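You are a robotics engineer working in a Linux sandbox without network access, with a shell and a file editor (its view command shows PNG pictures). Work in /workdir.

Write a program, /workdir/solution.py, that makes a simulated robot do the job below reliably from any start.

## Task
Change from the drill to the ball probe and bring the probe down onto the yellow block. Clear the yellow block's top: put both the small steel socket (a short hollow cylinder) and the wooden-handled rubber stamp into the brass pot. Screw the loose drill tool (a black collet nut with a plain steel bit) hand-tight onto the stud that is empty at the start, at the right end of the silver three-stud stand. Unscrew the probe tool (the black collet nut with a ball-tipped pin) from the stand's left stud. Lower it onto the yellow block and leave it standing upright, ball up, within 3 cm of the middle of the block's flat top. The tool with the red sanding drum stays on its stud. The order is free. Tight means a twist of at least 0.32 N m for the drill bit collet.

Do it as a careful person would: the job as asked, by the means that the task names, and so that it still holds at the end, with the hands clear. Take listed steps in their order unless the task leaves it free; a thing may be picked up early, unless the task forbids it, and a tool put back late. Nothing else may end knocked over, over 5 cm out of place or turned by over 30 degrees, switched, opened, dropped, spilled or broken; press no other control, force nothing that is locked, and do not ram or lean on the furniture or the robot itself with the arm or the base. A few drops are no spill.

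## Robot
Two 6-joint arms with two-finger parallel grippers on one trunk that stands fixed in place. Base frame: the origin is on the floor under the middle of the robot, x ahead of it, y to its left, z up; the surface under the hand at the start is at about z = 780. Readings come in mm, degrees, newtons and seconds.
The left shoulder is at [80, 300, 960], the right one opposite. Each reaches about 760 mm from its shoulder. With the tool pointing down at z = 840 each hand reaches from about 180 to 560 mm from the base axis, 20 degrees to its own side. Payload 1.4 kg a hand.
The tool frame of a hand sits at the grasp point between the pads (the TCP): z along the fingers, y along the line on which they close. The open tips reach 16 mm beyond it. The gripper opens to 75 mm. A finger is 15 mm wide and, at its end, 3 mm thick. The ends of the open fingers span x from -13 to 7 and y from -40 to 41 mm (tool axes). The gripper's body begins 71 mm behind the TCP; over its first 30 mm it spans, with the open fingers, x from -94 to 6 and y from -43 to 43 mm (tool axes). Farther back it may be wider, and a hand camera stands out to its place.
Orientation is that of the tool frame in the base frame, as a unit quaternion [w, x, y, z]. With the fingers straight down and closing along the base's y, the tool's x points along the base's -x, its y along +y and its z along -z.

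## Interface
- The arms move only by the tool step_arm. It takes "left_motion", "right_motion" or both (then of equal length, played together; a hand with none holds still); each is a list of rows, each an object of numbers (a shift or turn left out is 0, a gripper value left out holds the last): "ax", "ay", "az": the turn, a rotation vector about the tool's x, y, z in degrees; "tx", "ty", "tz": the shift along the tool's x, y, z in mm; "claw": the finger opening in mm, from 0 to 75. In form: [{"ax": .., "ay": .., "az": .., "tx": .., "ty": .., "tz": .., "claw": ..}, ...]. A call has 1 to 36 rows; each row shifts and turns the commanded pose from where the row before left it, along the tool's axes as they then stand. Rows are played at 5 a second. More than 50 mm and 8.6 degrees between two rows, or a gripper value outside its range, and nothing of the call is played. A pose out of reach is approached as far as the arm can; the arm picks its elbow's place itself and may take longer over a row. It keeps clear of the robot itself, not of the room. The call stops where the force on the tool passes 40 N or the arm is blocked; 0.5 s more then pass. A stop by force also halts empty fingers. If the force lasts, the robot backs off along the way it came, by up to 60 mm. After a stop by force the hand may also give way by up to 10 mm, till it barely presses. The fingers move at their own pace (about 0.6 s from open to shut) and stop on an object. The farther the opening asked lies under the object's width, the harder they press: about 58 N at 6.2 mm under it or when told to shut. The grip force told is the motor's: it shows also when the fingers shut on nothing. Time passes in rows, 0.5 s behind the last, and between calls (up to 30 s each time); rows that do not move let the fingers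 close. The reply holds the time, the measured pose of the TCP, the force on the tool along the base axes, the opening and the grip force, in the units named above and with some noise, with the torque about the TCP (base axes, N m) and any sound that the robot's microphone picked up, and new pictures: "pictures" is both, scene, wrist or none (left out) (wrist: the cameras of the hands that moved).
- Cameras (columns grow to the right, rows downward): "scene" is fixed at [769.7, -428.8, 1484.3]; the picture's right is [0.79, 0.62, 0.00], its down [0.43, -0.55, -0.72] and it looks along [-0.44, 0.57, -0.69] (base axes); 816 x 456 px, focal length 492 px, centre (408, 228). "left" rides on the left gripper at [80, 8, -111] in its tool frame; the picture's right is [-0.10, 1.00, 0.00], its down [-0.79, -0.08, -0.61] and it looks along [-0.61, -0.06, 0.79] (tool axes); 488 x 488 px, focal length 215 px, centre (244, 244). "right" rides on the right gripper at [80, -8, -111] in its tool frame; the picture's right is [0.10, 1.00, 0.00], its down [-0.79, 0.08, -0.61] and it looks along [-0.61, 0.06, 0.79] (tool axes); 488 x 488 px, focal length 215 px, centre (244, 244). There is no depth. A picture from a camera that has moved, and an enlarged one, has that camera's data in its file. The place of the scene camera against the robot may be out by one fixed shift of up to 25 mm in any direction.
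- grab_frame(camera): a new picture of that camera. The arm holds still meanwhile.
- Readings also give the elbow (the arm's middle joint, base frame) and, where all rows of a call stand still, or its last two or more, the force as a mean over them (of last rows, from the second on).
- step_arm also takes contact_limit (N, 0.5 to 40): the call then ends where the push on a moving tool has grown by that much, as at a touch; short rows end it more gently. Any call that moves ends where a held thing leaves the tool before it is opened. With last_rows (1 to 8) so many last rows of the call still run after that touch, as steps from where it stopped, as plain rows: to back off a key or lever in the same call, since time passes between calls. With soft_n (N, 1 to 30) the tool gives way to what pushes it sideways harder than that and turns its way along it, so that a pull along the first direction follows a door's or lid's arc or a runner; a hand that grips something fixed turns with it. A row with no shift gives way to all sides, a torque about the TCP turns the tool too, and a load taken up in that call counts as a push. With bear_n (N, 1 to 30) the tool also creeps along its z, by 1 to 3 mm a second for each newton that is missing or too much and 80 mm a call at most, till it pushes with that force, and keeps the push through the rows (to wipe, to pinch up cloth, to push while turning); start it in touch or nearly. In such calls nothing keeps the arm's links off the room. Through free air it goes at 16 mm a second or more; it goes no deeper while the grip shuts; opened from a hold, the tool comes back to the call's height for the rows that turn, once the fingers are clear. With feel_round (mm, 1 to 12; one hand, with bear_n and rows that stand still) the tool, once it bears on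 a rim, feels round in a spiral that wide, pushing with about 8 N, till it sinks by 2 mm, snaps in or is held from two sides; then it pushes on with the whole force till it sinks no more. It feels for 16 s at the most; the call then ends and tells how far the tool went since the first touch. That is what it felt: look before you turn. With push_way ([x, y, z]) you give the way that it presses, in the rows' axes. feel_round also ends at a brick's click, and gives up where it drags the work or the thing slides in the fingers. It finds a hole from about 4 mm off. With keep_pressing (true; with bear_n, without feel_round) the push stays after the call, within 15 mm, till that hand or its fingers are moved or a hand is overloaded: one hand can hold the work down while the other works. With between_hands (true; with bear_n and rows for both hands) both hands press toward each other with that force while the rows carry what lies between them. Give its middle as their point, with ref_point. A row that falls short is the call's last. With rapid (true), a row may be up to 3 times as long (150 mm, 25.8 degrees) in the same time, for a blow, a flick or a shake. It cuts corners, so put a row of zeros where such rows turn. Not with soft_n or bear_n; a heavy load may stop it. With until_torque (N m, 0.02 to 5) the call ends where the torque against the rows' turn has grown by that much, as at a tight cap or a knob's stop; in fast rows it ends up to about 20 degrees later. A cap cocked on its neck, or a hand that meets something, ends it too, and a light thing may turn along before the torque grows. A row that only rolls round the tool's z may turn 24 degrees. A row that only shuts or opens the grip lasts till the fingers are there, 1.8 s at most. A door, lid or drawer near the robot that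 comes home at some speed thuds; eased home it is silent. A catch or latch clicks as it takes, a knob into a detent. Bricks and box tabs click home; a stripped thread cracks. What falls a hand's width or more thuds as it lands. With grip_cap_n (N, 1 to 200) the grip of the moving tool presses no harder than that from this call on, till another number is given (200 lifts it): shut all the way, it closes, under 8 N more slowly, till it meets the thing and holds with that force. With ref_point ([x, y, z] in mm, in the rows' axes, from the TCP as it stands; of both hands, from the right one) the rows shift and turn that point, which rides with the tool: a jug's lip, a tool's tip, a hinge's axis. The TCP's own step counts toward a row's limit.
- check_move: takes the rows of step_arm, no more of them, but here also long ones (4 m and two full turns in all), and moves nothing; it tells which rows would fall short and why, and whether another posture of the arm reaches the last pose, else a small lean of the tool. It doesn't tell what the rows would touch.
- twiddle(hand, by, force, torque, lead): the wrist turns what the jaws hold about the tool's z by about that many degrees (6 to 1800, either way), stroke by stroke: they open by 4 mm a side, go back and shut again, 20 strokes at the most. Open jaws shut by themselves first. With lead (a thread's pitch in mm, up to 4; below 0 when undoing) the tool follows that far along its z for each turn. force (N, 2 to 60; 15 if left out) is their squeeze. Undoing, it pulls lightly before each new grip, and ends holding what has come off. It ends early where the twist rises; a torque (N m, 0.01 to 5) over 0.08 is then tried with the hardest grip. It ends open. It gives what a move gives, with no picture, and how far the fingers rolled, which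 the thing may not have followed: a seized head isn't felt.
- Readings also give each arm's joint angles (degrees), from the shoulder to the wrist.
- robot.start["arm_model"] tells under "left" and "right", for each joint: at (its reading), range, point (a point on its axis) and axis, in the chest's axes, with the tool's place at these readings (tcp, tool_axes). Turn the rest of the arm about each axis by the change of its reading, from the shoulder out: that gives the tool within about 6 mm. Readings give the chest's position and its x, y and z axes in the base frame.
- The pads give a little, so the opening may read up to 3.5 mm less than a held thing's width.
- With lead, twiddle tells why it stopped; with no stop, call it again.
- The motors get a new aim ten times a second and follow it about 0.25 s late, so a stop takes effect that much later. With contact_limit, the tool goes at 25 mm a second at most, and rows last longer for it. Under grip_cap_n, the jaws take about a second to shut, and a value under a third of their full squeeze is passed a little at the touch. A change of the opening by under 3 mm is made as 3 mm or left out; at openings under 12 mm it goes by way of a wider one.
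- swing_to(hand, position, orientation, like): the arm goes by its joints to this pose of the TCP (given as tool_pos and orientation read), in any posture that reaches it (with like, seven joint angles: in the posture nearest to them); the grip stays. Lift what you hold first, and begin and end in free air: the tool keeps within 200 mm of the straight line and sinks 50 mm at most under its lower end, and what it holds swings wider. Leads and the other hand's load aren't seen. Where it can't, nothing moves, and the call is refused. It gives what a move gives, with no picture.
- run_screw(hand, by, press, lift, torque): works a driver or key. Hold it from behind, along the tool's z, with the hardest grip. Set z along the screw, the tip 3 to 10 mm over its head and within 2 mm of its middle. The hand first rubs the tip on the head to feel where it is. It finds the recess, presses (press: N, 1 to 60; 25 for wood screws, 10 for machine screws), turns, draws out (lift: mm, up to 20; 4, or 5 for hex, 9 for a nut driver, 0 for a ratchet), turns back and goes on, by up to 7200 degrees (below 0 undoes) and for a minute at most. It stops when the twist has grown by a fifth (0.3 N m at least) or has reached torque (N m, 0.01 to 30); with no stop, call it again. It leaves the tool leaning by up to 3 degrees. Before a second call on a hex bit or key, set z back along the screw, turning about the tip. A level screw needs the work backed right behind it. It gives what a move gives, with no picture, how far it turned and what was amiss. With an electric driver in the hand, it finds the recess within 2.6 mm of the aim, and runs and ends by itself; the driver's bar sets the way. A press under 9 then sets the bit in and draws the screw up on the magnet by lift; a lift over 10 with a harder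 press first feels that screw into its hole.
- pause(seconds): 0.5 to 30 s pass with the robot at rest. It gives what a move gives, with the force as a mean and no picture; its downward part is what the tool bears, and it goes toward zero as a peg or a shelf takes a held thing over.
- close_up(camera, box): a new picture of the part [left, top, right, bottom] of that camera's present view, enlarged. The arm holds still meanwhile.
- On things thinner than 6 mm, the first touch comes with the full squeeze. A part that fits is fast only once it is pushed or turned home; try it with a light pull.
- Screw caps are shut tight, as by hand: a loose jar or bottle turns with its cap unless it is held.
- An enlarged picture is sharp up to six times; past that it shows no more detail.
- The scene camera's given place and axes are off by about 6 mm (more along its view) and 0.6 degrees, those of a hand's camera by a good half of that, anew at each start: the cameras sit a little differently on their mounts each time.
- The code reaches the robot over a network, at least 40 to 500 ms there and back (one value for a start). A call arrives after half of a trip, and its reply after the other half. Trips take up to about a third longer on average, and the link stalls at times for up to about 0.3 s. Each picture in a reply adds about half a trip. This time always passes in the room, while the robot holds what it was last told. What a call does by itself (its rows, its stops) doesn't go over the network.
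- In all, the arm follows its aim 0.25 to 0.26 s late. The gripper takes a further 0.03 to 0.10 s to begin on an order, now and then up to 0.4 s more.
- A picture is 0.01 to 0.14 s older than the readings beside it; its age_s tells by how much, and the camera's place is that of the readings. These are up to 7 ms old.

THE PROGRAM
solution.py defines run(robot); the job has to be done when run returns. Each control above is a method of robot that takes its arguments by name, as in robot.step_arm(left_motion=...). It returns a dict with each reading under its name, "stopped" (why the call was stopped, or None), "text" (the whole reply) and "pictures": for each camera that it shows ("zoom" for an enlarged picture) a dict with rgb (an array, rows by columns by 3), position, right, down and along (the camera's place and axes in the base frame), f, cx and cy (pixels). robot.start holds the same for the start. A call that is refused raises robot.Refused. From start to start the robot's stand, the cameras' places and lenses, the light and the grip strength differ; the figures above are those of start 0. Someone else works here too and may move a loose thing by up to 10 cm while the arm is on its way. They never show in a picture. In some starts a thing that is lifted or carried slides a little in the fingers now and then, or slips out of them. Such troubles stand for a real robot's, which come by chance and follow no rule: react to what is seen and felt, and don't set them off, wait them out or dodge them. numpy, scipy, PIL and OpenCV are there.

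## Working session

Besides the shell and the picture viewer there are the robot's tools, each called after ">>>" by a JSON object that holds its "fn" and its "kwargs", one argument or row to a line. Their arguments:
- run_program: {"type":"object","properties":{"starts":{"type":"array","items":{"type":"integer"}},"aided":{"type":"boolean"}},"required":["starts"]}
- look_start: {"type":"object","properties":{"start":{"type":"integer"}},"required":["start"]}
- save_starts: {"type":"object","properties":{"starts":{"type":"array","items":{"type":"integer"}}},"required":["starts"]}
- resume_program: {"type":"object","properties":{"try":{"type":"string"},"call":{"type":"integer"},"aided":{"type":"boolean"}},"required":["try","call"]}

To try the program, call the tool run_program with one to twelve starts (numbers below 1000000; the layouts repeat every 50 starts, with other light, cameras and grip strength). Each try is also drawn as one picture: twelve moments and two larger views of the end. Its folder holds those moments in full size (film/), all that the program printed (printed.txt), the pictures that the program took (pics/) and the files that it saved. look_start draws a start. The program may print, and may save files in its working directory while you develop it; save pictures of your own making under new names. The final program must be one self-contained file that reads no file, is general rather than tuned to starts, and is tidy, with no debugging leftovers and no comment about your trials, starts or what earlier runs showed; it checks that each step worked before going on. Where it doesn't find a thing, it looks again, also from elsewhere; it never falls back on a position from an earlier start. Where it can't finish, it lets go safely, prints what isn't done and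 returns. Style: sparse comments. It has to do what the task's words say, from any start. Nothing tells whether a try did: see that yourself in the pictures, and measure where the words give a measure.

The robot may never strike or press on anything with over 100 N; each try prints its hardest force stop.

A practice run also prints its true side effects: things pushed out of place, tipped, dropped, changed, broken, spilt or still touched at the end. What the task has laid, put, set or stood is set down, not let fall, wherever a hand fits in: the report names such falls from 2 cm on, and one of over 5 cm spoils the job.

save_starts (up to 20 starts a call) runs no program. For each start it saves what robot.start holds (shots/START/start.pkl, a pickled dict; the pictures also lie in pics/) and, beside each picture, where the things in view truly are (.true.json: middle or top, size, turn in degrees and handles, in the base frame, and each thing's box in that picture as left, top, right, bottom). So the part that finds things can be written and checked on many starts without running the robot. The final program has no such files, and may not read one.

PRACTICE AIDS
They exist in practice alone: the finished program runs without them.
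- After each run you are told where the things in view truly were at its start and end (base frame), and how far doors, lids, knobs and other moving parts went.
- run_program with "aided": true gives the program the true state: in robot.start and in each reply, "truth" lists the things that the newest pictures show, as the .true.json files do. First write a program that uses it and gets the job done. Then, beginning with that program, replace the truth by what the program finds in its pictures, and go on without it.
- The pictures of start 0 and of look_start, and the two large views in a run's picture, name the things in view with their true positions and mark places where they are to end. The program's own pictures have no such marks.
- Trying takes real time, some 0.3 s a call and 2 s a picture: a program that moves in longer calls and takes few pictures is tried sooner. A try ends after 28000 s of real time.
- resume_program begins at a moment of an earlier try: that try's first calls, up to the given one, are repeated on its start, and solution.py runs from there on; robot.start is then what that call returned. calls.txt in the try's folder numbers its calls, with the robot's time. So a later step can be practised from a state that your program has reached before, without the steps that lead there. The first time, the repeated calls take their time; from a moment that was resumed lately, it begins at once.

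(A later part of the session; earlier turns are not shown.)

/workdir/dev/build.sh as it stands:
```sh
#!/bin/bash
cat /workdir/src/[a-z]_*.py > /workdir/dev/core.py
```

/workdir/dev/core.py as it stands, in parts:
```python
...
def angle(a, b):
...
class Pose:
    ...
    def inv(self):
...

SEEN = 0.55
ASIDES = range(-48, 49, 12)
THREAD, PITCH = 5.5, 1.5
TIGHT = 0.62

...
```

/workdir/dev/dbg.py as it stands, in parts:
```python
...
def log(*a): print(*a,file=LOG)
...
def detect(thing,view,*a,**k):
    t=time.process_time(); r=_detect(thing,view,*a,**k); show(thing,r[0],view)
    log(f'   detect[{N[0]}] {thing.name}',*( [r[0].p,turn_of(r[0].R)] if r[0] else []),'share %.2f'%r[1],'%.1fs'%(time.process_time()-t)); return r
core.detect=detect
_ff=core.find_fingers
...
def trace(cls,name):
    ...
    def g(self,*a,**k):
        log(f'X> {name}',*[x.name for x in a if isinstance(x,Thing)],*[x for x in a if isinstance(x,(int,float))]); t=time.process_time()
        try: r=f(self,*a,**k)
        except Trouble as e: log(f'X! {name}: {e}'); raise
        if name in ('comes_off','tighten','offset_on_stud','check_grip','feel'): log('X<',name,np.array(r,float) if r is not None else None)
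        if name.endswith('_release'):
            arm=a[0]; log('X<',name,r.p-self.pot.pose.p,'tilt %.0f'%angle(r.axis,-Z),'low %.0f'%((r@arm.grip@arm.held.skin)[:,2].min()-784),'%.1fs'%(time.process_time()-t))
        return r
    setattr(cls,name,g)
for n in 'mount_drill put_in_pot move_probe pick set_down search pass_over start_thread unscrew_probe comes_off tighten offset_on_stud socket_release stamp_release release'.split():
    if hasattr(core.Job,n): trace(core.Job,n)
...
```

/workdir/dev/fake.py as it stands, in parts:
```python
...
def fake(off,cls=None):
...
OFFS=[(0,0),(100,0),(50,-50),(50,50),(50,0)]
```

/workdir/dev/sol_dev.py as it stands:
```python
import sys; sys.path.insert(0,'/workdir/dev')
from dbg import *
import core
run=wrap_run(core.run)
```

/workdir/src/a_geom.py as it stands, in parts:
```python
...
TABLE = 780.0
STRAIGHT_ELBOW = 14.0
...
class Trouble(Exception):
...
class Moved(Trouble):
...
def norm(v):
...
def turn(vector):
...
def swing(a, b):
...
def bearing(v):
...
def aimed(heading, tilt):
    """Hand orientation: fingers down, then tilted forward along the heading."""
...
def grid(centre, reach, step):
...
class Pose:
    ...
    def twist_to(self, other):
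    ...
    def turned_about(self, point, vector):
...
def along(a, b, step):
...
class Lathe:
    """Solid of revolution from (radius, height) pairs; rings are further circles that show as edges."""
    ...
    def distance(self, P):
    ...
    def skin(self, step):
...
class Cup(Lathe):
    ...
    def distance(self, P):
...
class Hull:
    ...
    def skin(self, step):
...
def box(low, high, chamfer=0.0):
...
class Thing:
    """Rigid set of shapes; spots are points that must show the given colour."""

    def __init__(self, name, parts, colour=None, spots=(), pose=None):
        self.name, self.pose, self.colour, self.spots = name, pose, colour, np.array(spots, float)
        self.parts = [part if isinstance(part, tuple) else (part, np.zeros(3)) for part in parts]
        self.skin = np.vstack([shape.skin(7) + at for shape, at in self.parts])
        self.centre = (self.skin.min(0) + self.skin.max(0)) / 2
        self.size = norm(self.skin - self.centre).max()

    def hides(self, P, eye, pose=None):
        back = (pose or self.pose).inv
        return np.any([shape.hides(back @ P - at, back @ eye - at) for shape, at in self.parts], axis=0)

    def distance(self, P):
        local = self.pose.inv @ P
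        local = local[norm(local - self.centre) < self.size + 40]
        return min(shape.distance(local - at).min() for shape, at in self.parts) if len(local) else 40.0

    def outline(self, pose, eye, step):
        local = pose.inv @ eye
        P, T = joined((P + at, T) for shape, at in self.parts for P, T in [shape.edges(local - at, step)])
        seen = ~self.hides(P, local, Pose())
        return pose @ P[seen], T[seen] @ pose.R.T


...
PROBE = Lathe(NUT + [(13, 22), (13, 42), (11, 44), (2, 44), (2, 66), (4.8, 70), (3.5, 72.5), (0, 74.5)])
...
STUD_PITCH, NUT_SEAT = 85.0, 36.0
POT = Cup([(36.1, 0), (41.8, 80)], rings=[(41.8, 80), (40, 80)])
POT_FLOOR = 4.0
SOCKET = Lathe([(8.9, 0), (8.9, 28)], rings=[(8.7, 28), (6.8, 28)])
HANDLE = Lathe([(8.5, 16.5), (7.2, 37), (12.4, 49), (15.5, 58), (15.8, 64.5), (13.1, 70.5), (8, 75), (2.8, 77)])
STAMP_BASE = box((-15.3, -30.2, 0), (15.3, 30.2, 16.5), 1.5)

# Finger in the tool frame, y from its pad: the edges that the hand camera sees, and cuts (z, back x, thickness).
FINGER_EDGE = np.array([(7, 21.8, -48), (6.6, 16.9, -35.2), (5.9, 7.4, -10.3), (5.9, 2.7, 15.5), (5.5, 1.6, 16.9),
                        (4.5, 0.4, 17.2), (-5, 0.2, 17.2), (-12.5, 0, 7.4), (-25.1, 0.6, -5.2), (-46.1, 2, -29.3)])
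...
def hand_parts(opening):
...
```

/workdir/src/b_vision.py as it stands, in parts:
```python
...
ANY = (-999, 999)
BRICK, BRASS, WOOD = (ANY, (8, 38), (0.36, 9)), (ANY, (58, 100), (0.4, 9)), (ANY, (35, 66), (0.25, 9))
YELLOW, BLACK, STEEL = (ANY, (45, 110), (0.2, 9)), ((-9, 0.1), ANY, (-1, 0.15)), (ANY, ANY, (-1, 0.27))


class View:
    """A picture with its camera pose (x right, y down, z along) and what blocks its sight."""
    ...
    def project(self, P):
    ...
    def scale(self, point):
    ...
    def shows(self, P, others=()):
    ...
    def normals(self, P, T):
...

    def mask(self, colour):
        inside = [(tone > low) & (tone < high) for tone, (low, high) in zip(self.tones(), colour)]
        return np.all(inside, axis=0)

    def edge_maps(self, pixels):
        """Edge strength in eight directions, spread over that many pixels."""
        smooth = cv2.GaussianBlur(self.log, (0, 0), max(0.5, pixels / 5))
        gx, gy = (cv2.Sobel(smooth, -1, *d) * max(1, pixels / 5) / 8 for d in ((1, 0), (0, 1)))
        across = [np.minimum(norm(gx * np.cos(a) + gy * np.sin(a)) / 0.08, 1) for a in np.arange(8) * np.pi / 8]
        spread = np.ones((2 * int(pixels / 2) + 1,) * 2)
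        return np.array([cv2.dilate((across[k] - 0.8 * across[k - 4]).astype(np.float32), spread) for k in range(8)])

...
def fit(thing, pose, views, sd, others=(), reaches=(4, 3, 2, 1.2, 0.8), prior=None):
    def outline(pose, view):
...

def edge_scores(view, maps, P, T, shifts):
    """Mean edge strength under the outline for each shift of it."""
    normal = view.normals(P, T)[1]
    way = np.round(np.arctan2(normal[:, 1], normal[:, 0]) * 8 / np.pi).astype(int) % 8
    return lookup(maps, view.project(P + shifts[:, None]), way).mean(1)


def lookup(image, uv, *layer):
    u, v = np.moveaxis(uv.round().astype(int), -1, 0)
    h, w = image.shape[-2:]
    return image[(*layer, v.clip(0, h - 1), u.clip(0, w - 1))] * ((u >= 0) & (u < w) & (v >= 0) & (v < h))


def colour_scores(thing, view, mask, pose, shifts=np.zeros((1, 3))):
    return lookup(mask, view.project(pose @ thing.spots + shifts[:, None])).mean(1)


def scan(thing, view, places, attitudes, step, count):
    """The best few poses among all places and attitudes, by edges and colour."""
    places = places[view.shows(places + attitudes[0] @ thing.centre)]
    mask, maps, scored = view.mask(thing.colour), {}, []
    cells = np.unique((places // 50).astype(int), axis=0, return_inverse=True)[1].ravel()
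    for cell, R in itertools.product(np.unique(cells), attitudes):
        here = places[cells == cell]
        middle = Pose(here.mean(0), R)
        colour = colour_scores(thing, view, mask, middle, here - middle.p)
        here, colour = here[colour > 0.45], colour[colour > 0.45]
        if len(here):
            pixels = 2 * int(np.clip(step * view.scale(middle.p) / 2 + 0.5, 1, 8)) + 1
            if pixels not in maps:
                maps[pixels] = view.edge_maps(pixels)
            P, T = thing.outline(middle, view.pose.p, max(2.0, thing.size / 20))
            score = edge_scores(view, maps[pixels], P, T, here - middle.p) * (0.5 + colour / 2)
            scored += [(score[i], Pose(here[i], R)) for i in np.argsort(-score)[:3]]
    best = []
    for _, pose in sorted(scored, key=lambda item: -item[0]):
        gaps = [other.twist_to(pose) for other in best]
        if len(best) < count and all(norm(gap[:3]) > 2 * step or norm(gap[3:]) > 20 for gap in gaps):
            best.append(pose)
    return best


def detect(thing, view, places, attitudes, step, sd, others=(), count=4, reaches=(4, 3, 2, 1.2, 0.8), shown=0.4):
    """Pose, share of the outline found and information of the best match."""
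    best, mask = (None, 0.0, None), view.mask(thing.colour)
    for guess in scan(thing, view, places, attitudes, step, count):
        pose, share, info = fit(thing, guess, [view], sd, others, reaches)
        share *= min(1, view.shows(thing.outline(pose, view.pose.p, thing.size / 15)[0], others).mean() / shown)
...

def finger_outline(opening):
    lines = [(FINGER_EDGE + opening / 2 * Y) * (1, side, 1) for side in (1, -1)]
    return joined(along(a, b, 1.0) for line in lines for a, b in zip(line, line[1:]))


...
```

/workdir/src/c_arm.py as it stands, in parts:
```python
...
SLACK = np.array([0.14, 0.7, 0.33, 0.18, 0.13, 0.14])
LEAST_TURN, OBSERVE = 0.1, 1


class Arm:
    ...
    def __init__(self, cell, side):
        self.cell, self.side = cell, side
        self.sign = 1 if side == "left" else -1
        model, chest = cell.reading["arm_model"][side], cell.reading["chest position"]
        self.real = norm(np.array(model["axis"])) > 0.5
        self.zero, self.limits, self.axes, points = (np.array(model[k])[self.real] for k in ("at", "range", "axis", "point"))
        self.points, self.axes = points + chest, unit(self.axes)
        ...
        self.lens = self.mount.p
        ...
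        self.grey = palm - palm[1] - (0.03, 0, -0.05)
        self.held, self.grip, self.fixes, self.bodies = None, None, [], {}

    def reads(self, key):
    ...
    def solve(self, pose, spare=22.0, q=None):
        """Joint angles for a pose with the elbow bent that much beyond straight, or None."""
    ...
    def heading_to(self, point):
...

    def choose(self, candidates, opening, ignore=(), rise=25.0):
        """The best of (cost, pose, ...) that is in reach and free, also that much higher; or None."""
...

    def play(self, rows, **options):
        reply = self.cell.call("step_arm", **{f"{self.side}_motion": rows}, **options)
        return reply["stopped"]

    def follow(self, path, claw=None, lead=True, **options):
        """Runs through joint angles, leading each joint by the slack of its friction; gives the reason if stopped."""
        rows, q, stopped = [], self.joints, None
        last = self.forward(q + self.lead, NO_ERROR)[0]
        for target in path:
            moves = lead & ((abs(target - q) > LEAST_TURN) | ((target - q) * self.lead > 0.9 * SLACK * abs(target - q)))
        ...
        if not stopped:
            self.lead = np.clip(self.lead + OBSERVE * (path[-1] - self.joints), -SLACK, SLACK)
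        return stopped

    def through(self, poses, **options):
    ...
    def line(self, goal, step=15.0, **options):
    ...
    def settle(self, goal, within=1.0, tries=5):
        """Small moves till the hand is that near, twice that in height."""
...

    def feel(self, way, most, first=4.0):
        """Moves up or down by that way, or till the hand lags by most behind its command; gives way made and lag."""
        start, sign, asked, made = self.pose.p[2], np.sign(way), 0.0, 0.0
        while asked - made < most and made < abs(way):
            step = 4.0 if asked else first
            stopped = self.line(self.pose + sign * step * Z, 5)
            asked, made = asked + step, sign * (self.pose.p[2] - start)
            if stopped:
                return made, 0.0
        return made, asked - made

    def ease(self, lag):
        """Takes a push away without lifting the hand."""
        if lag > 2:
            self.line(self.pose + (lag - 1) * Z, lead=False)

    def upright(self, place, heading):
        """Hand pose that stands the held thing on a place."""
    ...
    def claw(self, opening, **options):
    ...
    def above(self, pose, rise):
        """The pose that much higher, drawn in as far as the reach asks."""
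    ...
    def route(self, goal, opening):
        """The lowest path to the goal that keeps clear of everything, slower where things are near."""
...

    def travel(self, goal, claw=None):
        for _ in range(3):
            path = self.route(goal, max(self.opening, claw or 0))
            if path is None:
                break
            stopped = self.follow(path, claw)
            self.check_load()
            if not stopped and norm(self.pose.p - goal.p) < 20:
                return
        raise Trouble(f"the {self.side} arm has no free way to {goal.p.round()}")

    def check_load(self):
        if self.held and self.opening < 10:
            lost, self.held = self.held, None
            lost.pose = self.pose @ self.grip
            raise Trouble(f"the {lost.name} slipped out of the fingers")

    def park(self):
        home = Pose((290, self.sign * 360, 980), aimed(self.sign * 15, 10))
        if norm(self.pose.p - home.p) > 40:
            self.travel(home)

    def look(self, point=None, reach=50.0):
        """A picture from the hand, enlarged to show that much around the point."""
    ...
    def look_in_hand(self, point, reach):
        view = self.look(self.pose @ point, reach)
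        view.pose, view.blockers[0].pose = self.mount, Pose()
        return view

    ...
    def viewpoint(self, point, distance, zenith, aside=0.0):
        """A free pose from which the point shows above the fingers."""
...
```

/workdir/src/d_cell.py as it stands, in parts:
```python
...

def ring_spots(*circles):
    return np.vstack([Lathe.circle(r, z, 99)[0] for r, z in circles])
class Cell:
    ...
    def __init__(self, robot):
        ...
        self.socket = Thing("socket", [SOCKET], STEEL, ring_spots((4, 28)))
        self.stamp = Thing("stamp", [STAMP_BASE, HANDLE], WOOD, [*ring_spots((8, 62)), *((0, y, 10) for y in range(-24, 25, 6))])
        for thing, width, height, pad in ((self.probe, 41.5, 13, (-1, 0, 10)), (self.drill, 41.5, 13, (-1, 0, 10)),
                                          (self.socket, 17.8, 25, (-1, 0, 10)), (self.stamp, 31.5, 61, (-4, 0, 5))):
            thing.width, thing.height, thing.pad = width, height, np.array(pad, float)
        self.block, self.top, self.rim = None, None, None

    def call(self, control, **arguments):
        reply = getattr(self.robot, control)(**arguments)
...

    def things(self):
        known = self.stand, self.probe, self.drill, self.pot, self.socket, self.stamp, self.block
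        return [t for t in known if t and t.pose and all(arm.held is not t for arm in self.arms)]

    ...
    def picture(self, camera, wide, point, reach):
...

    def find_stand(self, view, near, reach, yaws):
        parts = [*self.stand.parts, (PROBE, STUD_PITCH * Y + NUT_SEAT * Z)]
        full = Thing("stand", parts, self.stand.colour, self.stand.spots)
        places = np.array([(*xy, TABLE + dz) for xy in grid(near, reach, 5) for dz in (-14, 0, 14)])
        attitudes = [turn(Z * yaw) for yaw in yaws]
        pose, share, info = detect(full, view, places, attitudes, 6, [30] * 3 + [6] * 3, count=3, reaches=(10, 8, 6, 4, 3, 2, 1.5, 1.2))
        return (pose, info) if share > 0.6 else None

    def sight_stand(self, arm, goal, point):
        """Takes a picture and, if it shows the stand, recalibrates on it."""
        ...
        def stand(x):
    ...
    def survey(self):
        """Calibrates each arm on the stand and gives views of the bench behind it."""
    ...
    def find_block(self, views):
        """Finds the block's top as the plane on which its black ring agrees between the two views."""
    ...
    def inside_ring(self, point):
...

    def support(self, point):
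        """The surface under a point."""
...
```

```bash
cd /workdir; python - <<'E'
import re
def sub(p,a,b,new):
    s=open(p).read(); i=s.index(a); j=s.index(b,i) if b else len(s); open(p,'w').write(s[:i]+new+s[j:])
def rep(p,a,b):
    s=open(p).read(); assert a in s,a; open(p,'w').write(s.replace(a,b))
A,B,C,D='src/a_geom.py','src/b_vision.py','src/c_arm.py','src/d_cell.py'
sub(A,"HANDLE = Lathe","\n# Finger in",'''STAMP = [box((-13.5, -29, 0), (13.5, 29, 3.5), 0.3), box((-15.6, -30.8, 3), (15.6, 30.8, 17), 1.5),
         Lathe([(8.7, 17), (7.2, 36.6), (12.4, 49.7), (15.5, 58), (15.8, 66.3), (14.3, 70.8), (8.6, 75), (0.6, 78.7)])]
''')
sub(B,"def edge_scores","def finger_outline",'''def lookup(image, uv, *layer):
    u, v = np.moveaxis(uv.round().astype(int), -1, 0)
    h, w = image.shape[-2:]
    return image[(*layer, v.clip(0, h - 1), u.clip(0, w - 1))] * ((u >= 0) & (u < w) & (v >= 0) & (v < h))


def edge_scores(view, maps, P, T, shifts):
    """Mean edge strength under the outline for each shift of it."""
    normal = view.normals(P, T)[1]
    way = np.round(np.arctan2(normal[:, 1], normal[:, 0]) * 8 / np.pi).astype(int) % 8
    return lookup(maps, view.project(P + shifts[:, None]), way).mean(1)


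def scan(thing, view, places, attitudes, step, count, mask):
    """The best few poses among all attitudes shifted to all places, by edges and colour."""
    places = places[view.shows(places + attitudes[0] @ thing.centre)]
    maps, scored = {}, []
    cells = np.unique((places + 25) // 50, axis=0, return_inverse=True)[1].ravel()
    for cell, attitude in itertools.product(np.unique(cells), attitudes):
        here = places[cells == cell]
        colour = lookup(mask, view.project(attitude @ thing.spots + here[:, None])).mean(1)
        here, colour = here[colour > 0.45], colour[colour > 0.45]
        if len(here):
            middle = attitude + here.mean(0)
            pixels = 2 * int(np.clip(step * view.scale(middle.p) / 2 + 0.5, 1, 8)) + 1
            if pixels not in maps:
                maps[pixels] = view.edge_maps(pixels)
            P, T = thing.outline(middle, view.pose.p, max(2.0, thing.size / 20))
            score = edge_scores(view, maps[pixels], P, T, here - here.mean(0)) * (0.5 + colour / 2)
            scored += [(score[i], attitude + here[i]) for i in np.argsort(-score)[:12]]
    best = []
    for _, pose in sorted(scored, key=lambda item: -item[0]):
        gaps = [other.twist_to(pose) for other in best]
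        if all(norm(gap[:3]) > 2 * step or norm(gap[3:]) > 20 for gap in gaps):
            best.append(pose)
        if len(best) == count:
            break
    return best


def detect(thing, view, places, attitudes, step, sd, others=(), colour=(), guesses=(), count=4, shown=0.4):
    """Pose, share of the outline found and information of the best match."""
    best, mask = (None, 0.0, None), view.mask(*colour)
    reaches = [r * max(1, step / 3) for r in (4, 3, 2)] + [2, 1.2, 0.8]
    for guess in [*guesses, *scan(thing, view, places, attitudes, step, count, mask)]:
        pose, share, info = fit(thing, guess, [view], sd, others, reaches)
        share *= min(1, view.shows(thing.outline(pose, view.pose.p, thing.size / 15)[0], others).mean() / shown)
        spots = pose @ thing.spots[view.shows(pose @ thing.spots, others)]
        if share > best[1] and (not colour or lookup(mask, view.project(spots)).sum() > 0.4 * len(thing.spots)):
            best = pose, share, info
    return best


''')
sub(B,"    def mask(","    def edge_maps",'''    def mask(self, *colours):
        """Pixels that have any of the colours; all pixels if none is given."""
        tones = self.tones()
        inside = [np.all([(tone > low) & (tone < high) for tone, (low, high) in zip(tones, colour)], axis=0)
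                  for colour in colours or [(ANY, ANY, ANY)]]
        return np.any(inside, axis=0)

''')
rep(B,"(ANY, ANY, (-1, 0.27))\n","(ANY, ANY, (-1, 0.27))\nDARK = ((-9, -0.8), ANY, ANY)\n")
rep(C,"\nLEAST_TURN, OBSERVE = 0.1, 1","")
rep(C,"LEAST_TURN","0.1"); rep(C,"OBSERVE * (path[-1] - self.joints)","path[-1] - self.joints")
sub(C,"    def choose(","    def play(",'''    def choose(self, candidates, opening, ignore=(), rise=25.0, margin=10.0):
        """The best of (cost, pose, ...) that is in reach and free, also that much higher; or None."""
        best = None
        for cost, pose, *rest in sorted(candidates, key=lambda item: item[0]):
            if best and cost > best[0]:
                break
            if (q := self.solve(pose, 19)) is not None and self.solve(pose + rise * Z, 19, q) is not None:
                room = self.room(pose, opening, ignore)
                cost += 2 * max(0, margin + 8 - room) + 0.8 * max(0, STRAIGHT_ELBOW + 42 - q[2])
                if room > margin and (not best or cost < best[0]):
                    best = cost, pose, *rest
        return best

''')
sub(C,"    def feel(","    def upright(",'''    def feel(self, way, most, first=4.0):
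        """Moves up or down by that way, or till it is held back by most mm; gives the way made and that lag."""
        start, sign, asked, made = self.pose.p[2], np.sign(way), 0.0, 0.0
        while made < abs(way) and asked - made < most + 8 * (-sign * self.reads("contact_force")[2] < 3.5):
            step = 4.0 if asked else first
            if self.line(self.pose + sign * step * Z, 5, lead=not asked):
                raise Trouble(f"the {self.side} hand was stopped")
            asked, made = asked + step, sign * (self.pose.p[2] - start)
        return made, asked - made

    def ease(self, lag):
        """Takes a push away without lifting the hand."""
        if lag > 4:
            self.line(self.pose + (lag - 3) * Z, lead=False)

''')
sub(C,"    def travel(","    def look(",'''    def travel(self, goal, claw=None):
        if goal is not self.home:
            self.cell.other(self).park()
        for _ in range(3):
            path = self.route(goal, max(self.opening, claw or 0))
            if path is None:
                break
            stopped = self.follow(path, claw)
            if not stopped and norm(self.pose.p - goal.p) < 20:
                return
        raise Trouble(f"the {self.side} arm has no free way to {goal.p.round()}")

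    def park(self):
        if self.away:
            self.travel(self.home)
        self.away = False

''')
rep(C,'''        if goal is not self.home:
            self.cell.other(self).park()
''','''        if goal is not self.home:
            self.away = True
            self.cell.other(self).park()
''')
sub(C,"    def play(","    def follow(",'''    def play(self, rows, **options):
        reply = self.cell.call("step_arm", **{f"{self.side}_motion": rows}, **options)
        if self.held and self.opening < 10:
            lost, self.held = self.held, None
            lost.pose, lost.lost = self.pose @ self.grip, True
            raise Trouble(f"the {lost.name} slipped out of the fingers")
        return reply["stopped"]

''')
rep(C,"        self.held, self.grip, self.fixes, self.bodies = None, None, [], {}\n","""        self.home, self.away = Pose((290, self.sign * 360, 980), aimed(self.sign * 15, 10)), False
        self.held, self.grip, self.fixes, self.bodies = None, None, [], {}
""")
rep(C,'''        pose = self.pose
        return View(picture, pose @ self.mount, self.grey, [Thing("hand", hand_parts(self.opening), pose=pose)])
''','''        pose = self.pose
        blockers = [Thing("hand", hand_parts(self.opening), pose=pose)]
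        if self.held:
            self.held.pose = pose @ self.grip
            blockers.append(self.held)
        return View(picture, pose @ self.mount, self.grey, blockers)
''')
rep(C,"view.pose, view.blockers[0].pose = self.mount, Pose()","view.pose, view.blockers[0].pose = self.mount, Pose()\n        del view.blockers[1:]")
rep(A,'''    def __init__(self, name, parts, colour=None, spots=(), pose=None):
        self.name, self.pose, self.colour, self.spots = name, pose, colour, np.array(spots, float)
''','''    def __init__(self, name, parts, colours=(), spots=(), pose=None):
        self.name, self.pose, self.lost = name, pose, False
        self.colours, self.spots = colours, np.array(spots, float)
''')
rep(A,"spots are points that must show the given colour","spots are points that show one of its colours")
s=open(D).read()
for c in "BRICK BRASS STEEL WOOD".split(): s=s.replace(f", {c}, ",f", [{c}], ")
s=s.replace(", BLACK, ",", [BLACK, DARK], ").replace("[STAMP_BASE, HANDLE]","STAMP").replace("17.8, 25,","17.8, 23,").replace("31.5, 61,","31.5, 62,")
open(D,'w').write(s)
rep(D,"    def things(self):","""    def other(self, arm):
        return self.left if arm is self.right else self.right

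    def things(self):""")
rep(D,"if t and t.pose and all(","if t and t.pose and not t.lost and all(")
sub(D,"    def find_stand(","    def sight_stand(",'''    def find_stand(self, view, near, reach, yaws):
        full = Thing("stand", [*self.stand.parts, *[(PROBE, STUD_PITCH * Y + NUT_SEAT * Z)] * (not self.unscrewed)], spots=self.stand.spots)
        places = np.array([(*xy, TABLE + dz) for xy in grid(near, reach, 5) for dz in (-14, 0, 14)])
        attitudes = [Pose(R=turn(Z * yaw)) for yaw in yaws]
        pose, share, info = detect(full, view, places, attitudes, 7, [30] * 3 + [6] * 3, colour=self.stand.colours)
        return (pose, info) if share > SEEN else None

''')
rep(D,"        self.block, self.top, self.rim = None, None, None\n","        self.block, self.top, self.rim = None, None, None\n        self.threaded, self.unscrewed = False, False\n")
rep(D,"def ring_spots","SEEN = 0.5\n\n\ndef ring_spots")
sub(D,"    def support(",None,'''    def spot(self, thing, view, near, reach):
        """Searches a view for the thing on the block and on the table around a place."""
        step = float(np.clip(reach / 25, 1.5, thing.size / 7))
        best = None, 0.0
        for plane in [self.top] * (thing is not self.pot) + [Pose(TABLE * Z)]:
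            places = plane @ np.pad(grid(plane.inv @ near, reach, step), ((0, 0), (0, 1)))
            over = np.array([self.inside_ring(place) for place in places])
            places = places[over > -15 if plane is self.top else over < -35]
            if len(places):
                attitudes = [Pose(R=plane.R @ turn(Z * yaw)) for yaw in (range(0, 180, 12) if thing is self.stamp else [0])]
                sd = [15, 15, 1, 1, 1, 15 if thing is self.stamp else 0.01]
                others = self.others(thing) + [self.block] * (plane is not self.top)
                found = detect(thing, view, places, attitudes, step, sd, others, thing.colours, count=6, shown=0.7)
                if found[0] and all(other.distance(found[0] @ thing.skin) > -4 for other in self.others(thing)):
                    best = max(best, found[:2], key=lambda item: item[1])
        return best

    def refind(self, thing, view, pose, reach, depth=2.5):
        """The thing's pose in a view if it is within reach of the given one, else None."""
        step = max(1.5, reach / 12)
        places = np.array([(*xy, dz) for xy in grid((0, 0), reach, step) for dz in (-1.6 * depth, 0, 1.6 * depth)])
        round_ = thing is not self.stamp
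        attitudes = [pose @ Pose(R=turn(Z * yaw)) for yaw in ([0] if round_ else range(-36, 37, 12))]
        tilt = 0.01 if thing.pose is None or self.on_stand(pose) else 1
        sd = [8, 8, depth, tilt, tilt, 0.01 if round_ else 15]
        others = [other for other in self.others(thing) if other is not self.stand or not self.on_stand(pose)]
        found, share, _ = detect(thing, view, places, attitudes, step, sd, others, guesses=[pose], count=5)
        return found if share > SEEN + 0.08 else None

    def on_stand(self, pose):
        return any(norm(pose.p - self.seat(k).p) < 12 for k in (-1, 1))
''')
E
cat > src/e_job.py <<'E'


# ---------------------------------------------------------------- the job

ASIDES = range(-48, 49, 12)
THREAD, PITCH = 5.5, 1.5
TIGHT = 0.62


def holding(place, thing, heading, tilt):
    """Hand pose with the pads on a thing that stands at a place."""
    R = swing(Z, place.axis) @ aimed(heading, tilt)
    return Pose(place @ (thing.height * Z) - R @ thing.pad, R)


class Job(Cell):
    def take_stock(self):
        views = self.survey()
        if not self.find_block(views):
            raise Trouble("the yellow block was not found")
        for thing, near, reach in ((self.stamp, self.top.p, 140), (self.socket, self.top.p, 140),
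                                   (self.pot, self.stand.pose.p, 400), (self.drill, self.stand.pose.p, 350)):
            pose, share = max((self.spot(thing, view, near, reach) for view in views), key=lambda item: item[1])
            thing.pose = pose if share > SEEN else None

    def sight(self, arm, thing, reach):
        """Looks at a thing from where the hand is and updates its pose."""
        pose = self.refind(thing, arm.look(thing.pose @ thing.centre, thing.size + reach), thing.pose, reach)
        thing.pose, thing.lost = pose or thing.pose, not pose
        return pose

    def confirm(self, arm, thing, reach):
        before = thing.pose.p
        if not self.sight(arm, thing, reach) or norm(thing.pose.p - before) > 20:
            raise Moved(f"the {thing.name} was not where it had been")

    def sight_on_stand(self, arm, thing, place):
        """Corrects the stand's place by a close look at a stud or at the tool on it."""
        pose = self.refind(thing, arm.look(place @ thing.centre, thing.size + 18), place, 14, 2)
        if not pose:
            raise Trouble(f"the {thing.name} does not show on the stand")
        self.stand.pose = self.stand.pose + (pose.p - place.p)

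    def offset_on_stud(self, arm):
        """How far the held nut, resting on the right stud, is off its middle; both are measured in one picture."""
        view = arm.look(self.seat(-1).p, 32)
        view.blockers.remove(self.drill)
        self.drill.pose = fit(self.drill, self.drill.pose, [view], [3, 3, 0.3, 1, 1, 0.01])[0]
        arm.grip = arm.pose.inv @ self.drill.pose
        guess = Pose((*self.seat(-1).p[:2], self.drill.pose.p[2] - THREAD), self.stand.pose.R)
        seat = fit(self.stud, guess, [view], [3, 3, 0.1] + [0.01] * 3, [self.drill])[0]
        self.stand.pose = self.stand.pose + (seat.p - self.seat(-1).p)
        return (self.drill.pose.p - seat.p) * (1, 1, 0)

    def check_grip(self, arm):
        """Measures how the held thing sits in the fingers."""
        thing = arm.held
        view = arm.look_in_hand(arm.grip @ thing.centre, thing.size + 14)
        loose = 6 if thing is self.stamp else 1.5
        sd = [4, 1, 4, loose, 6, loose]
        pose, share, _ = fit(thing, arm.grip, [view], sd, reaches=(5, 4, 3, 2, 1.2, 0.8))
        if share < SEEN + 0.2:
            places = np.array([(x, 0, z) for x, z in grid((0, 0), 16, 2)])
            attitudes = [arm.grip.turned_about(thing.pad, lean * Y) for lean in range(-32, 33, 8)]
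            pose, share, _ = detect(thing, view, places, attitudes, 2, sd, guesses=[pose])
        if share > SEEN:
            arm.grip = pose

    def search(self, arm, thing):
        """Looks for a thing whose place is not known, with every camera if need be."""
        if thing.pose and not thing.lost:
            return
        near = thing.pose.p if thing.pose else self.top.p if thing in (self.socket, self.stamp) else self.seat(-2).p
        near = np.r_[near[:2], TABLE + 30]

        def views():
            if arm.away:
                yield arm.look(near, 170), 140
            for eye, aside, reach in ((arm, 0, 200), (arm, 30, 200), (self.other(arm), 0, 300)):
                eye.travel(eye.viewpoint(near, 100 + reach, 38, aside * arm.sign))
                yield eye.look(near, reach), reach
            self.other(arm).park()
            view = View(self.picture("scene", self.scene, self.top.p, 300))
            if found := self.find_stand(view, self.stand.pose.p, 60, [bearing(self.stand.pose.R[:, 0])]):
                view.pose = view.pose + (self.stand.pose.p - found[0].p)
            yield view, 400

        for view, reach in views():
            pose, share = self.spot(thing, view, near, reach)
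            if share > SEEN:
                thing.pose, thing.lost = pose, False
                return
        raise Trouble(f"the {thing.name} was not found")

    # ------------------------------------------------------------ picking and placing

    def grasp_for(self, arm, thing, place, least=0, most=60):
        """Cost, hand pose, heading and tilt of the steepest free grasp."""
        heading = arm.heading_to(place.p)
        candidates = [(tilt + 0.15 * abs(aside), holding(place, thing, heading + aside, tilt), heading + aside, tilt)
                      for tilt in range(least, most + 1, 5) for aside in ASIDES]
        return arm.choose(candidates, thing.width + 18, [thing])

    def close_on(self, arm, thing):
        arm.claw(0)
        if abs(arm.opening - thing.width) > 4:
            arm.claw(thing.width + 18)
            raise Trouble(f"the fingers missed the {thing.name}")

    def pick(self, arm, thing, least=0, most=60):
        """Grips and lifts a thing, with the hand tilted within those bounds."""
        plan = self.grasp_for(arm, thing, thing.pose, least, most)
        if not plan:
            raise Trouble(f"the {thing.name} is out of reach")

        def grasp():
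            return holding(thing.pose, thing, *plan[2:])

        arm.travel(arm.above(grasp(), thing.skin[:, 2].max() - thing.height + 30), thing.width + 22)
        self.confirm(arm, thing, 30)
        arm.line(grasp() + 16 * Z, 10)
        arm.settle(grasp() + 12 * Z, 2, 3)
        self.confirm(arm, thing, 10)
        arm.line(grasp(), 5)
        arm.settle(grasp(), 1.8)
        self.close_on(arm, thing)
        arm.held, arm.grip = thing, arm.pose.inv @ thing.pose
        arm.line(arm.pose + 18 * Z, 6)
        self.check_grip(arm)

    def release(self, arm, wider, rise):
        thing, arm.held = arm.held, None
        thing.pose = arm.pose @ arm.grip
        arm.claw(arm.opening + wider)
        arm.through([arm.pose + 8 * Z, *(arm.above(arm.pose, up) for up in np.arange(16, rise, 12))])

    def touch_down(self, arm, way):
        made, lag = arm.feel(-way, 10)
        if made >= way:
            raise Trouble(f"the {arm.held.name} met no surface")
        arm.ease(lag)

    def set_down(self, arm, place):
        """Stands the held thing on a place and sees that it stands there."""
        thing, natural = arm.held, arm.heading_to(place.p)

        def plan():
            candidates = []
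            for aside, lean in itertools.product(ASIDES, (0, 5, 10)):
                pose = arm.upright(place, natural + aside)
                candidates.append((0.15 * abs(aside) + 8 * lean, pose.turned_about(place.p, -lean * pose.R @ Y) + lean / 4 * Z))
            if not (best := arm.choose(candidates, thing.width + 14)):
                raise Trouble(f"the {thing.name} cannot be set down at {place.p.round()}")
            return best[1]

        arm.travel(plan() + 26 * Z)
        self.check_grip(arm)
        goal = plan()
        arm.line(goal + 16 * Z, 6)
        arm.settle(goal + 14 * Z, 3, 3)
        self.touch_down(arm, 32)
        self.release(arm, 16, thing.skin[:, 2].max() - thing.height + 30)
        self.confirm(arm, thing, 15)

    # ------------------------------------------------------------ threads

    def sweep(self, arm, thing, seat):
        """The rising headings of the longest free stroke around a seat."""
        natural = arm.heading_to(seat.p)
        runs = [[]]
        for heading in natural + np.arange(-104, 105, 8):
            if arm.choose([(0, arm.upright(seat, heading))], thing.width + 14, [thing], 32):
                runs[-1].append(heading)
            else:
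                runs.append([])
        run = max(runs, key=len)
        if len(run) < 6:
            raise Trouble(f"there is no room to turn the {thing.name}")
        return sorted(sorted(run, key=lambda heading: abs(heading - natural))[:16])

    def stroke(self, arm, seat, headings, **options):
        """Turns the hand around a seat from where it is to the last heading."""
        sense = np.sign(headings[-1] - headings[0])
        ahead = [heading for heading in headings if sense * (heading - arm.heading) > 3]
        return arm.through([arm.upright(seat, heading) for heading in ahead or headings[-1:]], **options)

    def grip_on_stud(self, arm, thing, k, heading):
        def over(height):
            return arm.upright(self.seat(k) + height * Z, heading)

        thing.pose = self.seat(k)
        arm.travel(arm.above(over(0), 90), thing.width + 22)
        self.sight_on_stand(arm, thing, self.seat(k))
        arm.line(over(14), 10)
        self.sight_on_stand(arm, thing, self.seat(k))
        arm.line(over(0), 5)
        arm.settle(over(0), 1.5)
        thing.pose = self.seat(k)
        self.close_on(arm, thing)

    def regrip(self, arm, thing, seat, headings):
        arm.claw(thing.width + 16)
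        self.stroke(arm, seat, headings[::-1])
        arm.settle(arm.upright(seat, headings[0]), 1.5, 3)
        self.close_on(arm, thing)

    def comes_off(self, arm, pressed=0.0):
        """Pulls lightly at the gripped nut and tells whether it comes along."""
        risen, lag = arm.feel(9, 16 + pressed, 11 + pressed)
        if risen < 9:
            arm.line(arm.pose + (pressed - lag - risen) * Z)
        return risen >= 9

    def unscrew(self, arm, thing, k, headings):
        height = 0.0
        for _ in range(36):
            self.stroke(arm, self.seat(k) + height * Z, headings)
            height = min(THREAD, height + PITCH * (headings[-1] - headings[0]) / 360)
            if self.comes_off(arm):
                arm.held = thing
                return
            self.regrip(arm, thing, self.seat(k) + height * Z, headings)
        raise Trouble(f"the {thing.name} did not come off")

    def start_thread(self, arm, headings):
        """Sets the nut on the right stud and turns it till it holds against a pull."""
        def over(height):
            return arm.upright(self.seat(-1) + height * Z, headings[0])

        arm.travel(over(32))
        arm.settle(over(24), 2.5, 3)
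        self.check_grip(arm)
        self.sight_on_stand(arm, self.stud, self.seat(-1))
        for _ in range(8):
            arm.line(over(THREAD + 6), 5)
            arm.settle(over(THREAD + 4), 1.2, 4)
            lag = arm.feel(-16, 7)[1]
            for _ in range(3):
                offset = self.offset_on_stud(arm)
                if norm(offset) < 1.2 or norm(offset) > 5:
                    break
                arm.line(arm.pose + -offset)
            if norm(offset) < 2:
                self.stroke(arm, self.seat(-1) + THREAD * Z, headings[:11])
                if not self.comes_off(arm, lag):
                    return arm.ease(lag)
            else:
                arm.line(arm.pose + (lag + 6) * Z)
        raise Trouble("the nut did not catch the thread")

    def tighten(self, arm):
        """Turns on in small steps till the twist, the joints' friction included, is well over what is asked."""
        twists = [0.0]
        while len(twists) < 16 and min(twists[-2:]) < TIGHT:
            arm.through([arm.pose.turned_about(arm.pose @ arm.grip.p, -2.5 * Z)])
            twists.append(arm.reads("moment")[2])
        return min(twists[-2:]) >= TIGHT

    def mount_drill(self):
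        arm, drill = self.right, self.drill
        if not self.threaded and arm.held is not drill:
            self.search(arm, drill)
            self.pick(arm, drill, 20)
        headings, height = self.sweep(arm, drill, self.seat(-1))[::-1], 0.0
        if self.threaded:
            self.threaded, drill.lost = False, True
            self.grip_on_stud(arm, drill, -1, headings[0])
        else:
            self.start_thread(arm, headings)
            height = THREAD
        self.threaded, arm.held, drill.pose, drill.lost = True, None, self.seat(-1), False
        for _ in range(36):
            stopped = self.stroke(arm, self.seat(-1) + height * Z, headings, until_torque=0.25)
            height = max(0, height - PITCH * (headings[0] - arm.heading) / 360)
            self.regrip(arm, drill, self.seat(-1) + height * Z, headings)
            if stopped and self.tighten(arm):
                break
        else:
            raise Trouble("the drill tool did not come tight")
        if height > THREAD / 2:
            self.unscrew(arm, drill, -1, headings[::-1])
            self.threaded = False
            raise Trouble("the nut jammed on the thread")
        arm.claw(drill.width + 18)
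        arm.line(arm.above(arm.pose, 85))
        self.sight_on_stand(arm, drill, self.seat(-1))

    def move_probe(self):
        arm, probe = self.left, self.probe
        if self.unscrewed and arm.held is not probe:
            self.search(arm, probe)
            if norm(probe.pose.p - self.top.p) < 15 and self.sight(arm, probe, 15):
                return
        if arm.held is not probe:
            if not (plan := self.grasp_for(arm, probe, self.top, 20)):
                raise Trouble("there is no room for the probe tool on the block")
            if self.unscrewed:
                self.pick(arm, probe, plan[3])
            else:
                arm.grip = holding(Pose(), probe, 0, plan[3]).inv
                headings = self.sweep(arm, probe, self.seat(1))
                self.grip_on_stud(arm, probe, 1, headings[0])
                self.unscrew(arm, probe, 1, headings)
                self.unscrewed = True
                self.check_grip(arm)
        self.set_down(arm, self.top)
        if norm(probe.pose.p - self.top.p) > 15:
            raise Trouble("the probe tool stands off the block's middle")

    # ------------------------------------------------------------ the pot

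    def pass_over(self, thing, least, most):
        """The left hand moves a thing along the block to where the right hand gets at it."""
        foot = thing.skin[thing.skin[:, 2] < 5][:, :2].max()
        places = [self.top @ Pose((*xy, 0)) for xy in grid((0, 0), 140, 12)]
        places = [place for place in places if self.inside_ring(place.p) > max(foot - 8, 14)
                  and self.left.gap(place.p + np.outer((10, 30), Z), [thing, self.block]) > min(foot + 10, 35)]
        for place in sorted(places, key=lambda place: norm(place.p - self.right.points[0]))[:30]:
            if self.grasp_for(self.right, thing, place, least, most):
                if self.left.held is thing:
                    return self.set_down(self.left, place)
                plans = [[self.grasp_for(self.left, thing, pose, tilt, tilt) for pose in (place, thing.pose)] for tilt in range(20, 61, 5)]
                if plans := [(max(a[0], b[0]), a[3]) for a, b in plans if a and b]:
                    self.pick(self.left, thing, min(plans)[1], min(plans)[1])
                    return self.set_down(self.left, place)
        raise Trouble(f"the {thing.name} cannot be passed to the right hand")

    def socket_release(self, arm):
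        """The hand pose that has the socket lowest in the pot and near its far wall."""
        load, natural = arm.grip @ self.socket.skin, arm.heading_to(self.pot.pose.p)
        body = np.vstack([load, arm.body(self.socket.width + 4)])
        for drop in range(0, 45, 3):
            candidates = []
            for tilt, aside, out in itertools.product(range(20, 66, 3), (-12, 0, 12), range(8, 25, 4)):
                R = aimed(natural + aside, tilt)
                spot = self.pot.pose.p + turn(Z * (natural + aside)) @ (out * X)
                pose = Pose(spot - (load @ R.T).mean(0) * (1, 1, 0) + (POT_FLOOR + drop - (load @ R.T)[:, 2].min()) * Z, R)
                gap = self.pot.distance(pose @ body)
                if gap > 3.5:
                    candidates.append((-4 * gap - 0.8 * out, pose))
            if best := arm.choose(candidates, self.socket.width + 4, [self.pot], 60):
                return best[1]
        raise Trouble("the pot is out of reach")

    def stamp_release(self, arm):
        """The hand pose that stands the stamp in the pot, clear of the socket as far as that goes."""
        natural, candidates = arm.heading_to(self.pot.pose.p), []
        place = self.pot.pose + STAMP_SEAT * Z
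        for aside, lean in itertools.product(range(-36, 37, 6), (0, 4, 8)):
            pose = arm.upright(place, natural + aside)
            pose = pose.turned_about(place.p, -lean * pose.R @ Y)
            overlap = max(0, 1 - self.socket.distance(pose @ arm.grip @ self.stamp.skin)) if self.socket.pose else 0
            candidates.append((0.1 * abs(aside) + 4 * lean + 2 * overlap, pose))
        if not (best := arm.choose(candidates, self.stamp.width + 10, [self.socket], 75)):
            raise Trouble("the pot is out of reach")
        return best[1]

    def put_in_pot(self, thing):
        arm, pot = self.right, self.pot
        self.search(arm, pot)
        if arm.held is not thing:
            if self.left.held is not thing:
                self.search(arm, thing)
            natural = arm.heading_to(pot.pose.p)
            least = next((tilt for tilt in range(20, 60, 5) if arm.solve(holding(pot.pose + 100 * Z, thing, natural, tilt), 19) is not None), 60)
            least, most = (least, 60) if thing is self.stamp else (least - 10, 55)
            if self.left.held is thing or not self.grasp_for(arm, thing, thing.pose, least, most):
                self.pass_over(thing, least, most)
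            self.pick(arm, thing, least, most)
        release = self.stamp_release if thing is self.stamp else self.socket_release

        def over_rim(pose, gap):
            return arm.above(pose, pot.pose.p[2] + POT.top + gap - (pose @ arm.grip @ thing.skin)[:, 2].min())

        arm.travel(over_rim(release(arm), 30))
        self.check_grip(arm)
        self.confirm(arm, pot, 25)
        goal = release(arm)
        arm.line(over_rim(goal, 12), 8)
        arm.settle(over_rim(goal, 8), 2, 3)
        self.confirm(arm, pot, 8)
        goal = release(arm)
        arm.settle(over_rim(goal, 4), 1.5)
        if thing is self.stamp:
            arm.line(goal + 22 * Z, 6)
            self.touch_down(arm, 52)
        else:
            arm.line(goal + 6 * Z, 6)
            arm.settle(goal, 2, 3)
        self.release(arm, 10 if thing is self.stamp else 5, 110)
        if thing is self.socket:
            thing.pose = Pose((*(thing.pose @ thing.centre)[:2], pot.pose.p[2] + POT_FLOOR))
        self.sight(arm, pot, 15)

    # ------------------------------------------------------------ attempts

    def back_off(self):
        for arm in self.arms:
            if arm.away:
                if not arm.held:
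                    arm.claw(arm.opening + 18)
                arm.line(arm.above(arm.pose, min(60, 940 - arm.pose.p[2])), 10)

    def attempt(self, step, *arguments):
        """Runs a step till it works; gives the last trouble if it never does."""
        patience, reason = 10, None
        while patience > 0:
            try:
                if reason:
                    self.back_off()
                return step(*arguments)
            except (Trouble, self.robot.Refused) as trouble:
                patience, reason = patience - (1 if isinstance(trouble, Moved) else 2), trouble
        return reason


def run(robot):
    job = Job(robot)
    job.attempt(job.take_stock)
    steps = {"screw the drill tool onto the right stud": (job.mount_drill,),
             "put the socket into the pot": (job.put_in_pot, job.socket),
             "put the stamp into the pot": (job.put_in_pot, job.stamp),
             "stand the probe tool on the block": (job.move_probe,)}
    for name, step in steps.items():
        if trouble := job.attempt(*step):
            print(f"Not done: {name} ({trouble}).")
    for arm in job.arms:
        job.attempt(arm.park)
E
sed -i 's/^POT_FLOOR = 4.0/POT_FLOOR, STAMP_SEAT = 5.0, 20.0/' src/a_geom.py; dev/build.sh; cat dev/fake.py; cd dev; python -c "import core"
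```

```text
import sys,os; sys.path.insert(0,'/workdir/dev')
import pickle,numpy as np,cv2,time
from core import *
import core
np.set_printoptions(precision=1,suppress=True,linewidth=220)
class R: pass
def fake(off,cls=None):
    r=R(); r.start=pickle.load(open('/workdir/shots/0/start.pkl','rb')); c=(cls or Cell)(r); o=np.r_[off,0]
    c.stand.pose=Pose(o+(400,80,780)); c.probe.pose=c.seat(1)
    c.top=Pose(o+(580,110,835),turn(4*X))
    c.rim=np.array([(-80,-70),(-45,-118),(45,-118),(80,-70),(80,70),(45,118),(-45,118),(-80,70)],np.float32); edge=c.rim
    corners = [c.top @ np.c_[edge + unit(edge) * wider, np.full(len(edge), z)] for wider, z in ((16, 0), (32, -15), (38, -70))]
    c.block = Thing("yellow block", [Hull(np.vstack(corners))], pose=Pose())
    c.stamp.pose=c.top@Pose((0,-32,0)); c.socket.pose=c.top@Pose((0,34,0)); c.pot.pose=Pose(o+(600,-120,780)); c.drill.pose=Pose(o+(490,-110,780))
    return c
OFFS=[(0,0),(100,0),(50,-50),(50,50),(50,0)]
```

```bash
cd /workdir; python - <<'E'
def sub(p,a,b,new):
    s=open(p).read(); i=s.index(a); j=s.index(b,i) if b else len(s); open(p,'w').write(s[:i]+new+s[j:])
def rep(p,a,b):
    s=open(p).read(); assert a in s,a; open(p,'w').write(s.replace(a,b))
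E='src/e_job.py'
sub(E,"    def stamp_release(","    def put_in_pot(",'''    def stamp_release(self, arm):
        """The hand pose that stands the stamp in the pot's taper."""
        natural, candidates = arm.heading_to(self.pot.pose.p), []
        place = self.pot.pose + STAMP_SEAT * Z
        for aside, lean in itertools.product(range(-36, 37, 6), (0, 4, 8)):
            pose = arm.upright(place, natural + aside)
            candidates.append((0.1 * abs(aside) + 4 * lean, pose.turned_about(place.p, -lean * pose.R @ Y)))
        if not (best := arm.choose(candidates, self.stamp.width + 10, rise=75)):
            raise Trouble("the pot is out of reach")
        return best[1]

''')
rep(E,'''        if thing is self.socket:
            thing.pose = Pose((*(thing.pose @ thing.centre)[:2], pot.pose.p[2] + POT_FLOOR))
        self.sight(arm, pot, 15)
''','''        thing.lost = True
        self.sight(arm, pot, 15)
''')
rep('src/d_cell.py',"0.01 if thing.pose is None or self.on_stand(pose)","0.01 if self.on_stand(pose)")
s=open('dev/dbg.py').read()
s=s.replace("'mount_drill put_in_pot move_probe pick set_down search pass_over start_thread unscrew_probe comes_off tighten offset_on_stud socket_release stamp_release release'","'take_stock mount_drill put_in_pot move_probe pick set_down search pass_over start_thread unscrew grip_on_stud back_off tighten offset_on_stud socket_release stamp_release release'")
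s=s.replace("        if name in ('comes_off'","        if name=='feel' and a[0]>0: return r\n        if name in ('comes_off'").replace("        log(f'X> {name}',*[x.name","        if name!='feel': log(f'X> {name}',*[x.name").replace("; t=time.process_time()\n        try: r=f","\n        t=time.process_time()\n        try: r=f")
open('dev/dbg.py','w').write(s)
E
dev/build.sh; cd dev; cat > plan.py <<'E'
from fake import *
for off in OFFS:
    c=fake(off,Job); print(off); L,Rr=c.left,c.right
    j3=lambda a,p:int(a.solve(p,3)[2])
    g=c.grasp_for(Rr,c.drill,c.drill.pose,20); Rr.held,Rr.grip=c.drill,g[1].inv@c.drill.pose
    h=c.sweep(Rr,c.drill,c.seat(-1)); print('  drill tilt',g[3],'J3',j3(Rr,g[1]),'sweep',int(h[-1]-h[0])); Rr.held=None; c.drill.pose=c.seat(-1)
    def pick(arm,thing,least=0,most=60):
        g=c.grasp_for(arm,thing,thing.pose,least,most); arm.held,arm.grip=thing,g[1].inv@thing.pose; print('  pick',thing.name,arm.side,'tilt',g[3],'J3',j3(arm,g[1]),(least,most))
    def sd(arm,place): arm.held.pose=place; arm.held=None; print('  set',place.p-np.r_[off,0],'inside %.0f'%c.inside_ring(place.p))
    c.pick,c.set_down=pick,sd
    for thing in c.socket,c.stamp:
        arm,pot=Rr,c.pot; t=time.time()
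        natural = arm.heading_to(pot.pose.p)
        least = next((tilt for tilt in range(20, 60, 5) if arm.solve(holding(pot.pose + 100 * Z, thing, natural, tilt), 19) is not None), 60)
        least, most = (least, 60) if thing is c.stamp else (least - 10, 55)
        if not c.grasp_for(arm, thing, thing.pose, least, most): c.pass_over(thing, least, most)
        pick(arm,thing,least,most)
        r=(c.stamp_release if thing is c.stamp else c.socket_release)(arm)
        print('  release tilt %.0f low %.0f lean %.0f'%(angle(r.axis,-Z),(r@arm.grip@thing.skin)[:,2].min()-787,angle((r@arm.grip).axis,Z)),'J3',j3(arm,r),'%.1fs'%(time.time()-t)); arm.held=None; thing.pose=None
    g=c.grasp_for(L,c.probe,c.top,20); L.grip=holding(Pose(),c.probe,0,g[3]).inv; h=c.sweep(L,c.probe,c.seat(1)); print('  probe tilt',g[3],'J3',j3(L,g[1]),'sweep',int(h[-1]-h[0]))
E
python plan.py
```

```text
(0, 0)
  drill tilt 20 J3 87 sweep 120
  pick socket left tilt 25 J3 54 (25, 25)
  set [520.   38.2 830. ] inside 15
  pick socket right tilt 30 J3 62 (20, 55)
  release tilt 32 low 10 lean 2 J3 57 1.9s
  pick stamp right tilt 45 J3 53 (30, 60)
  release tilt 45 low 13 lean 0 J3 85 0.4s
  probe tilt 25 J3 49 sweep 120
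(100, 0)
  drill tilt 25 J3 55 sweep 120
  pick socket left tilt 50 J3 61 (50, 50)
  set [520.   38.2 830. ] inside 15
  pick socket right tilt 50 J3 61 (40, 55)
  release tilt 53 low 31 lean 3 J3 47 3.8s
  pick stamp left tilt 50 J3 43 (50, 50)
  set [532.   38.2 830. ] inside 25
  pick stamp right tilt 55 J3 61 (55, 60)
  release tilt 55 low 13 lean 0 J3 61 1.0s
  probe tilt 50 J3 59 sweep 120
(50, -50)
  drill tilt 20 J3 75 sweep 120
  pick socket left tilt 35 J3 41 (35, 35)
  set [520.   38.2 830. ] inside 15
  pick socket right tilt 30 J3 51 (25, 55)
  release tilt 38 low 16 lean 8 J3 49 2.1s
  pick stamp right tilt 50 J3 56 (40, 60)
  release tilt 50 low 13 lean 0 J3 80 0.3s
  probe tilt 40 J3 50 sweep 120
(50, 50)
  drill tilt 20 J3 57 sweep 120
  pick socket left tilt 30 J3 46 (30, 30)
  set [520.   38.2 830. ] inside 15
  pick socket right tilt 45 J3 58 (35, 55)
  release tilt 44 low 22 lean 1 J3 48 3.1s
  pick stamp right tilt 60 J3 43 (45, 60)
  release tilt 60 low 13 lean 0 J3 82 0.5s
  probe tilt 35 J3 58 sweep 120
(50, 0)
  drill tilt 20 J3 68 sweep 120
  pick socket left tilt 35 J3 53 (35, 35)
  set [520.   38.2 830. ] inside 15
  pick socket right tilt 35 J3 49 (30, 55)
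  release tilt 41 low 19 lean 6 J3 49 2.3s
  pick stamp right tilt 60 J3 62 (40, 60)
  release tilt 60 low 13 lean 0 J3 89 0.5s
  probe tilt 40 J3 62 sweep 120
```

```bash
cd /workdir; cp dev/sol_dev.py solution.py
```

```text
(no output)
```

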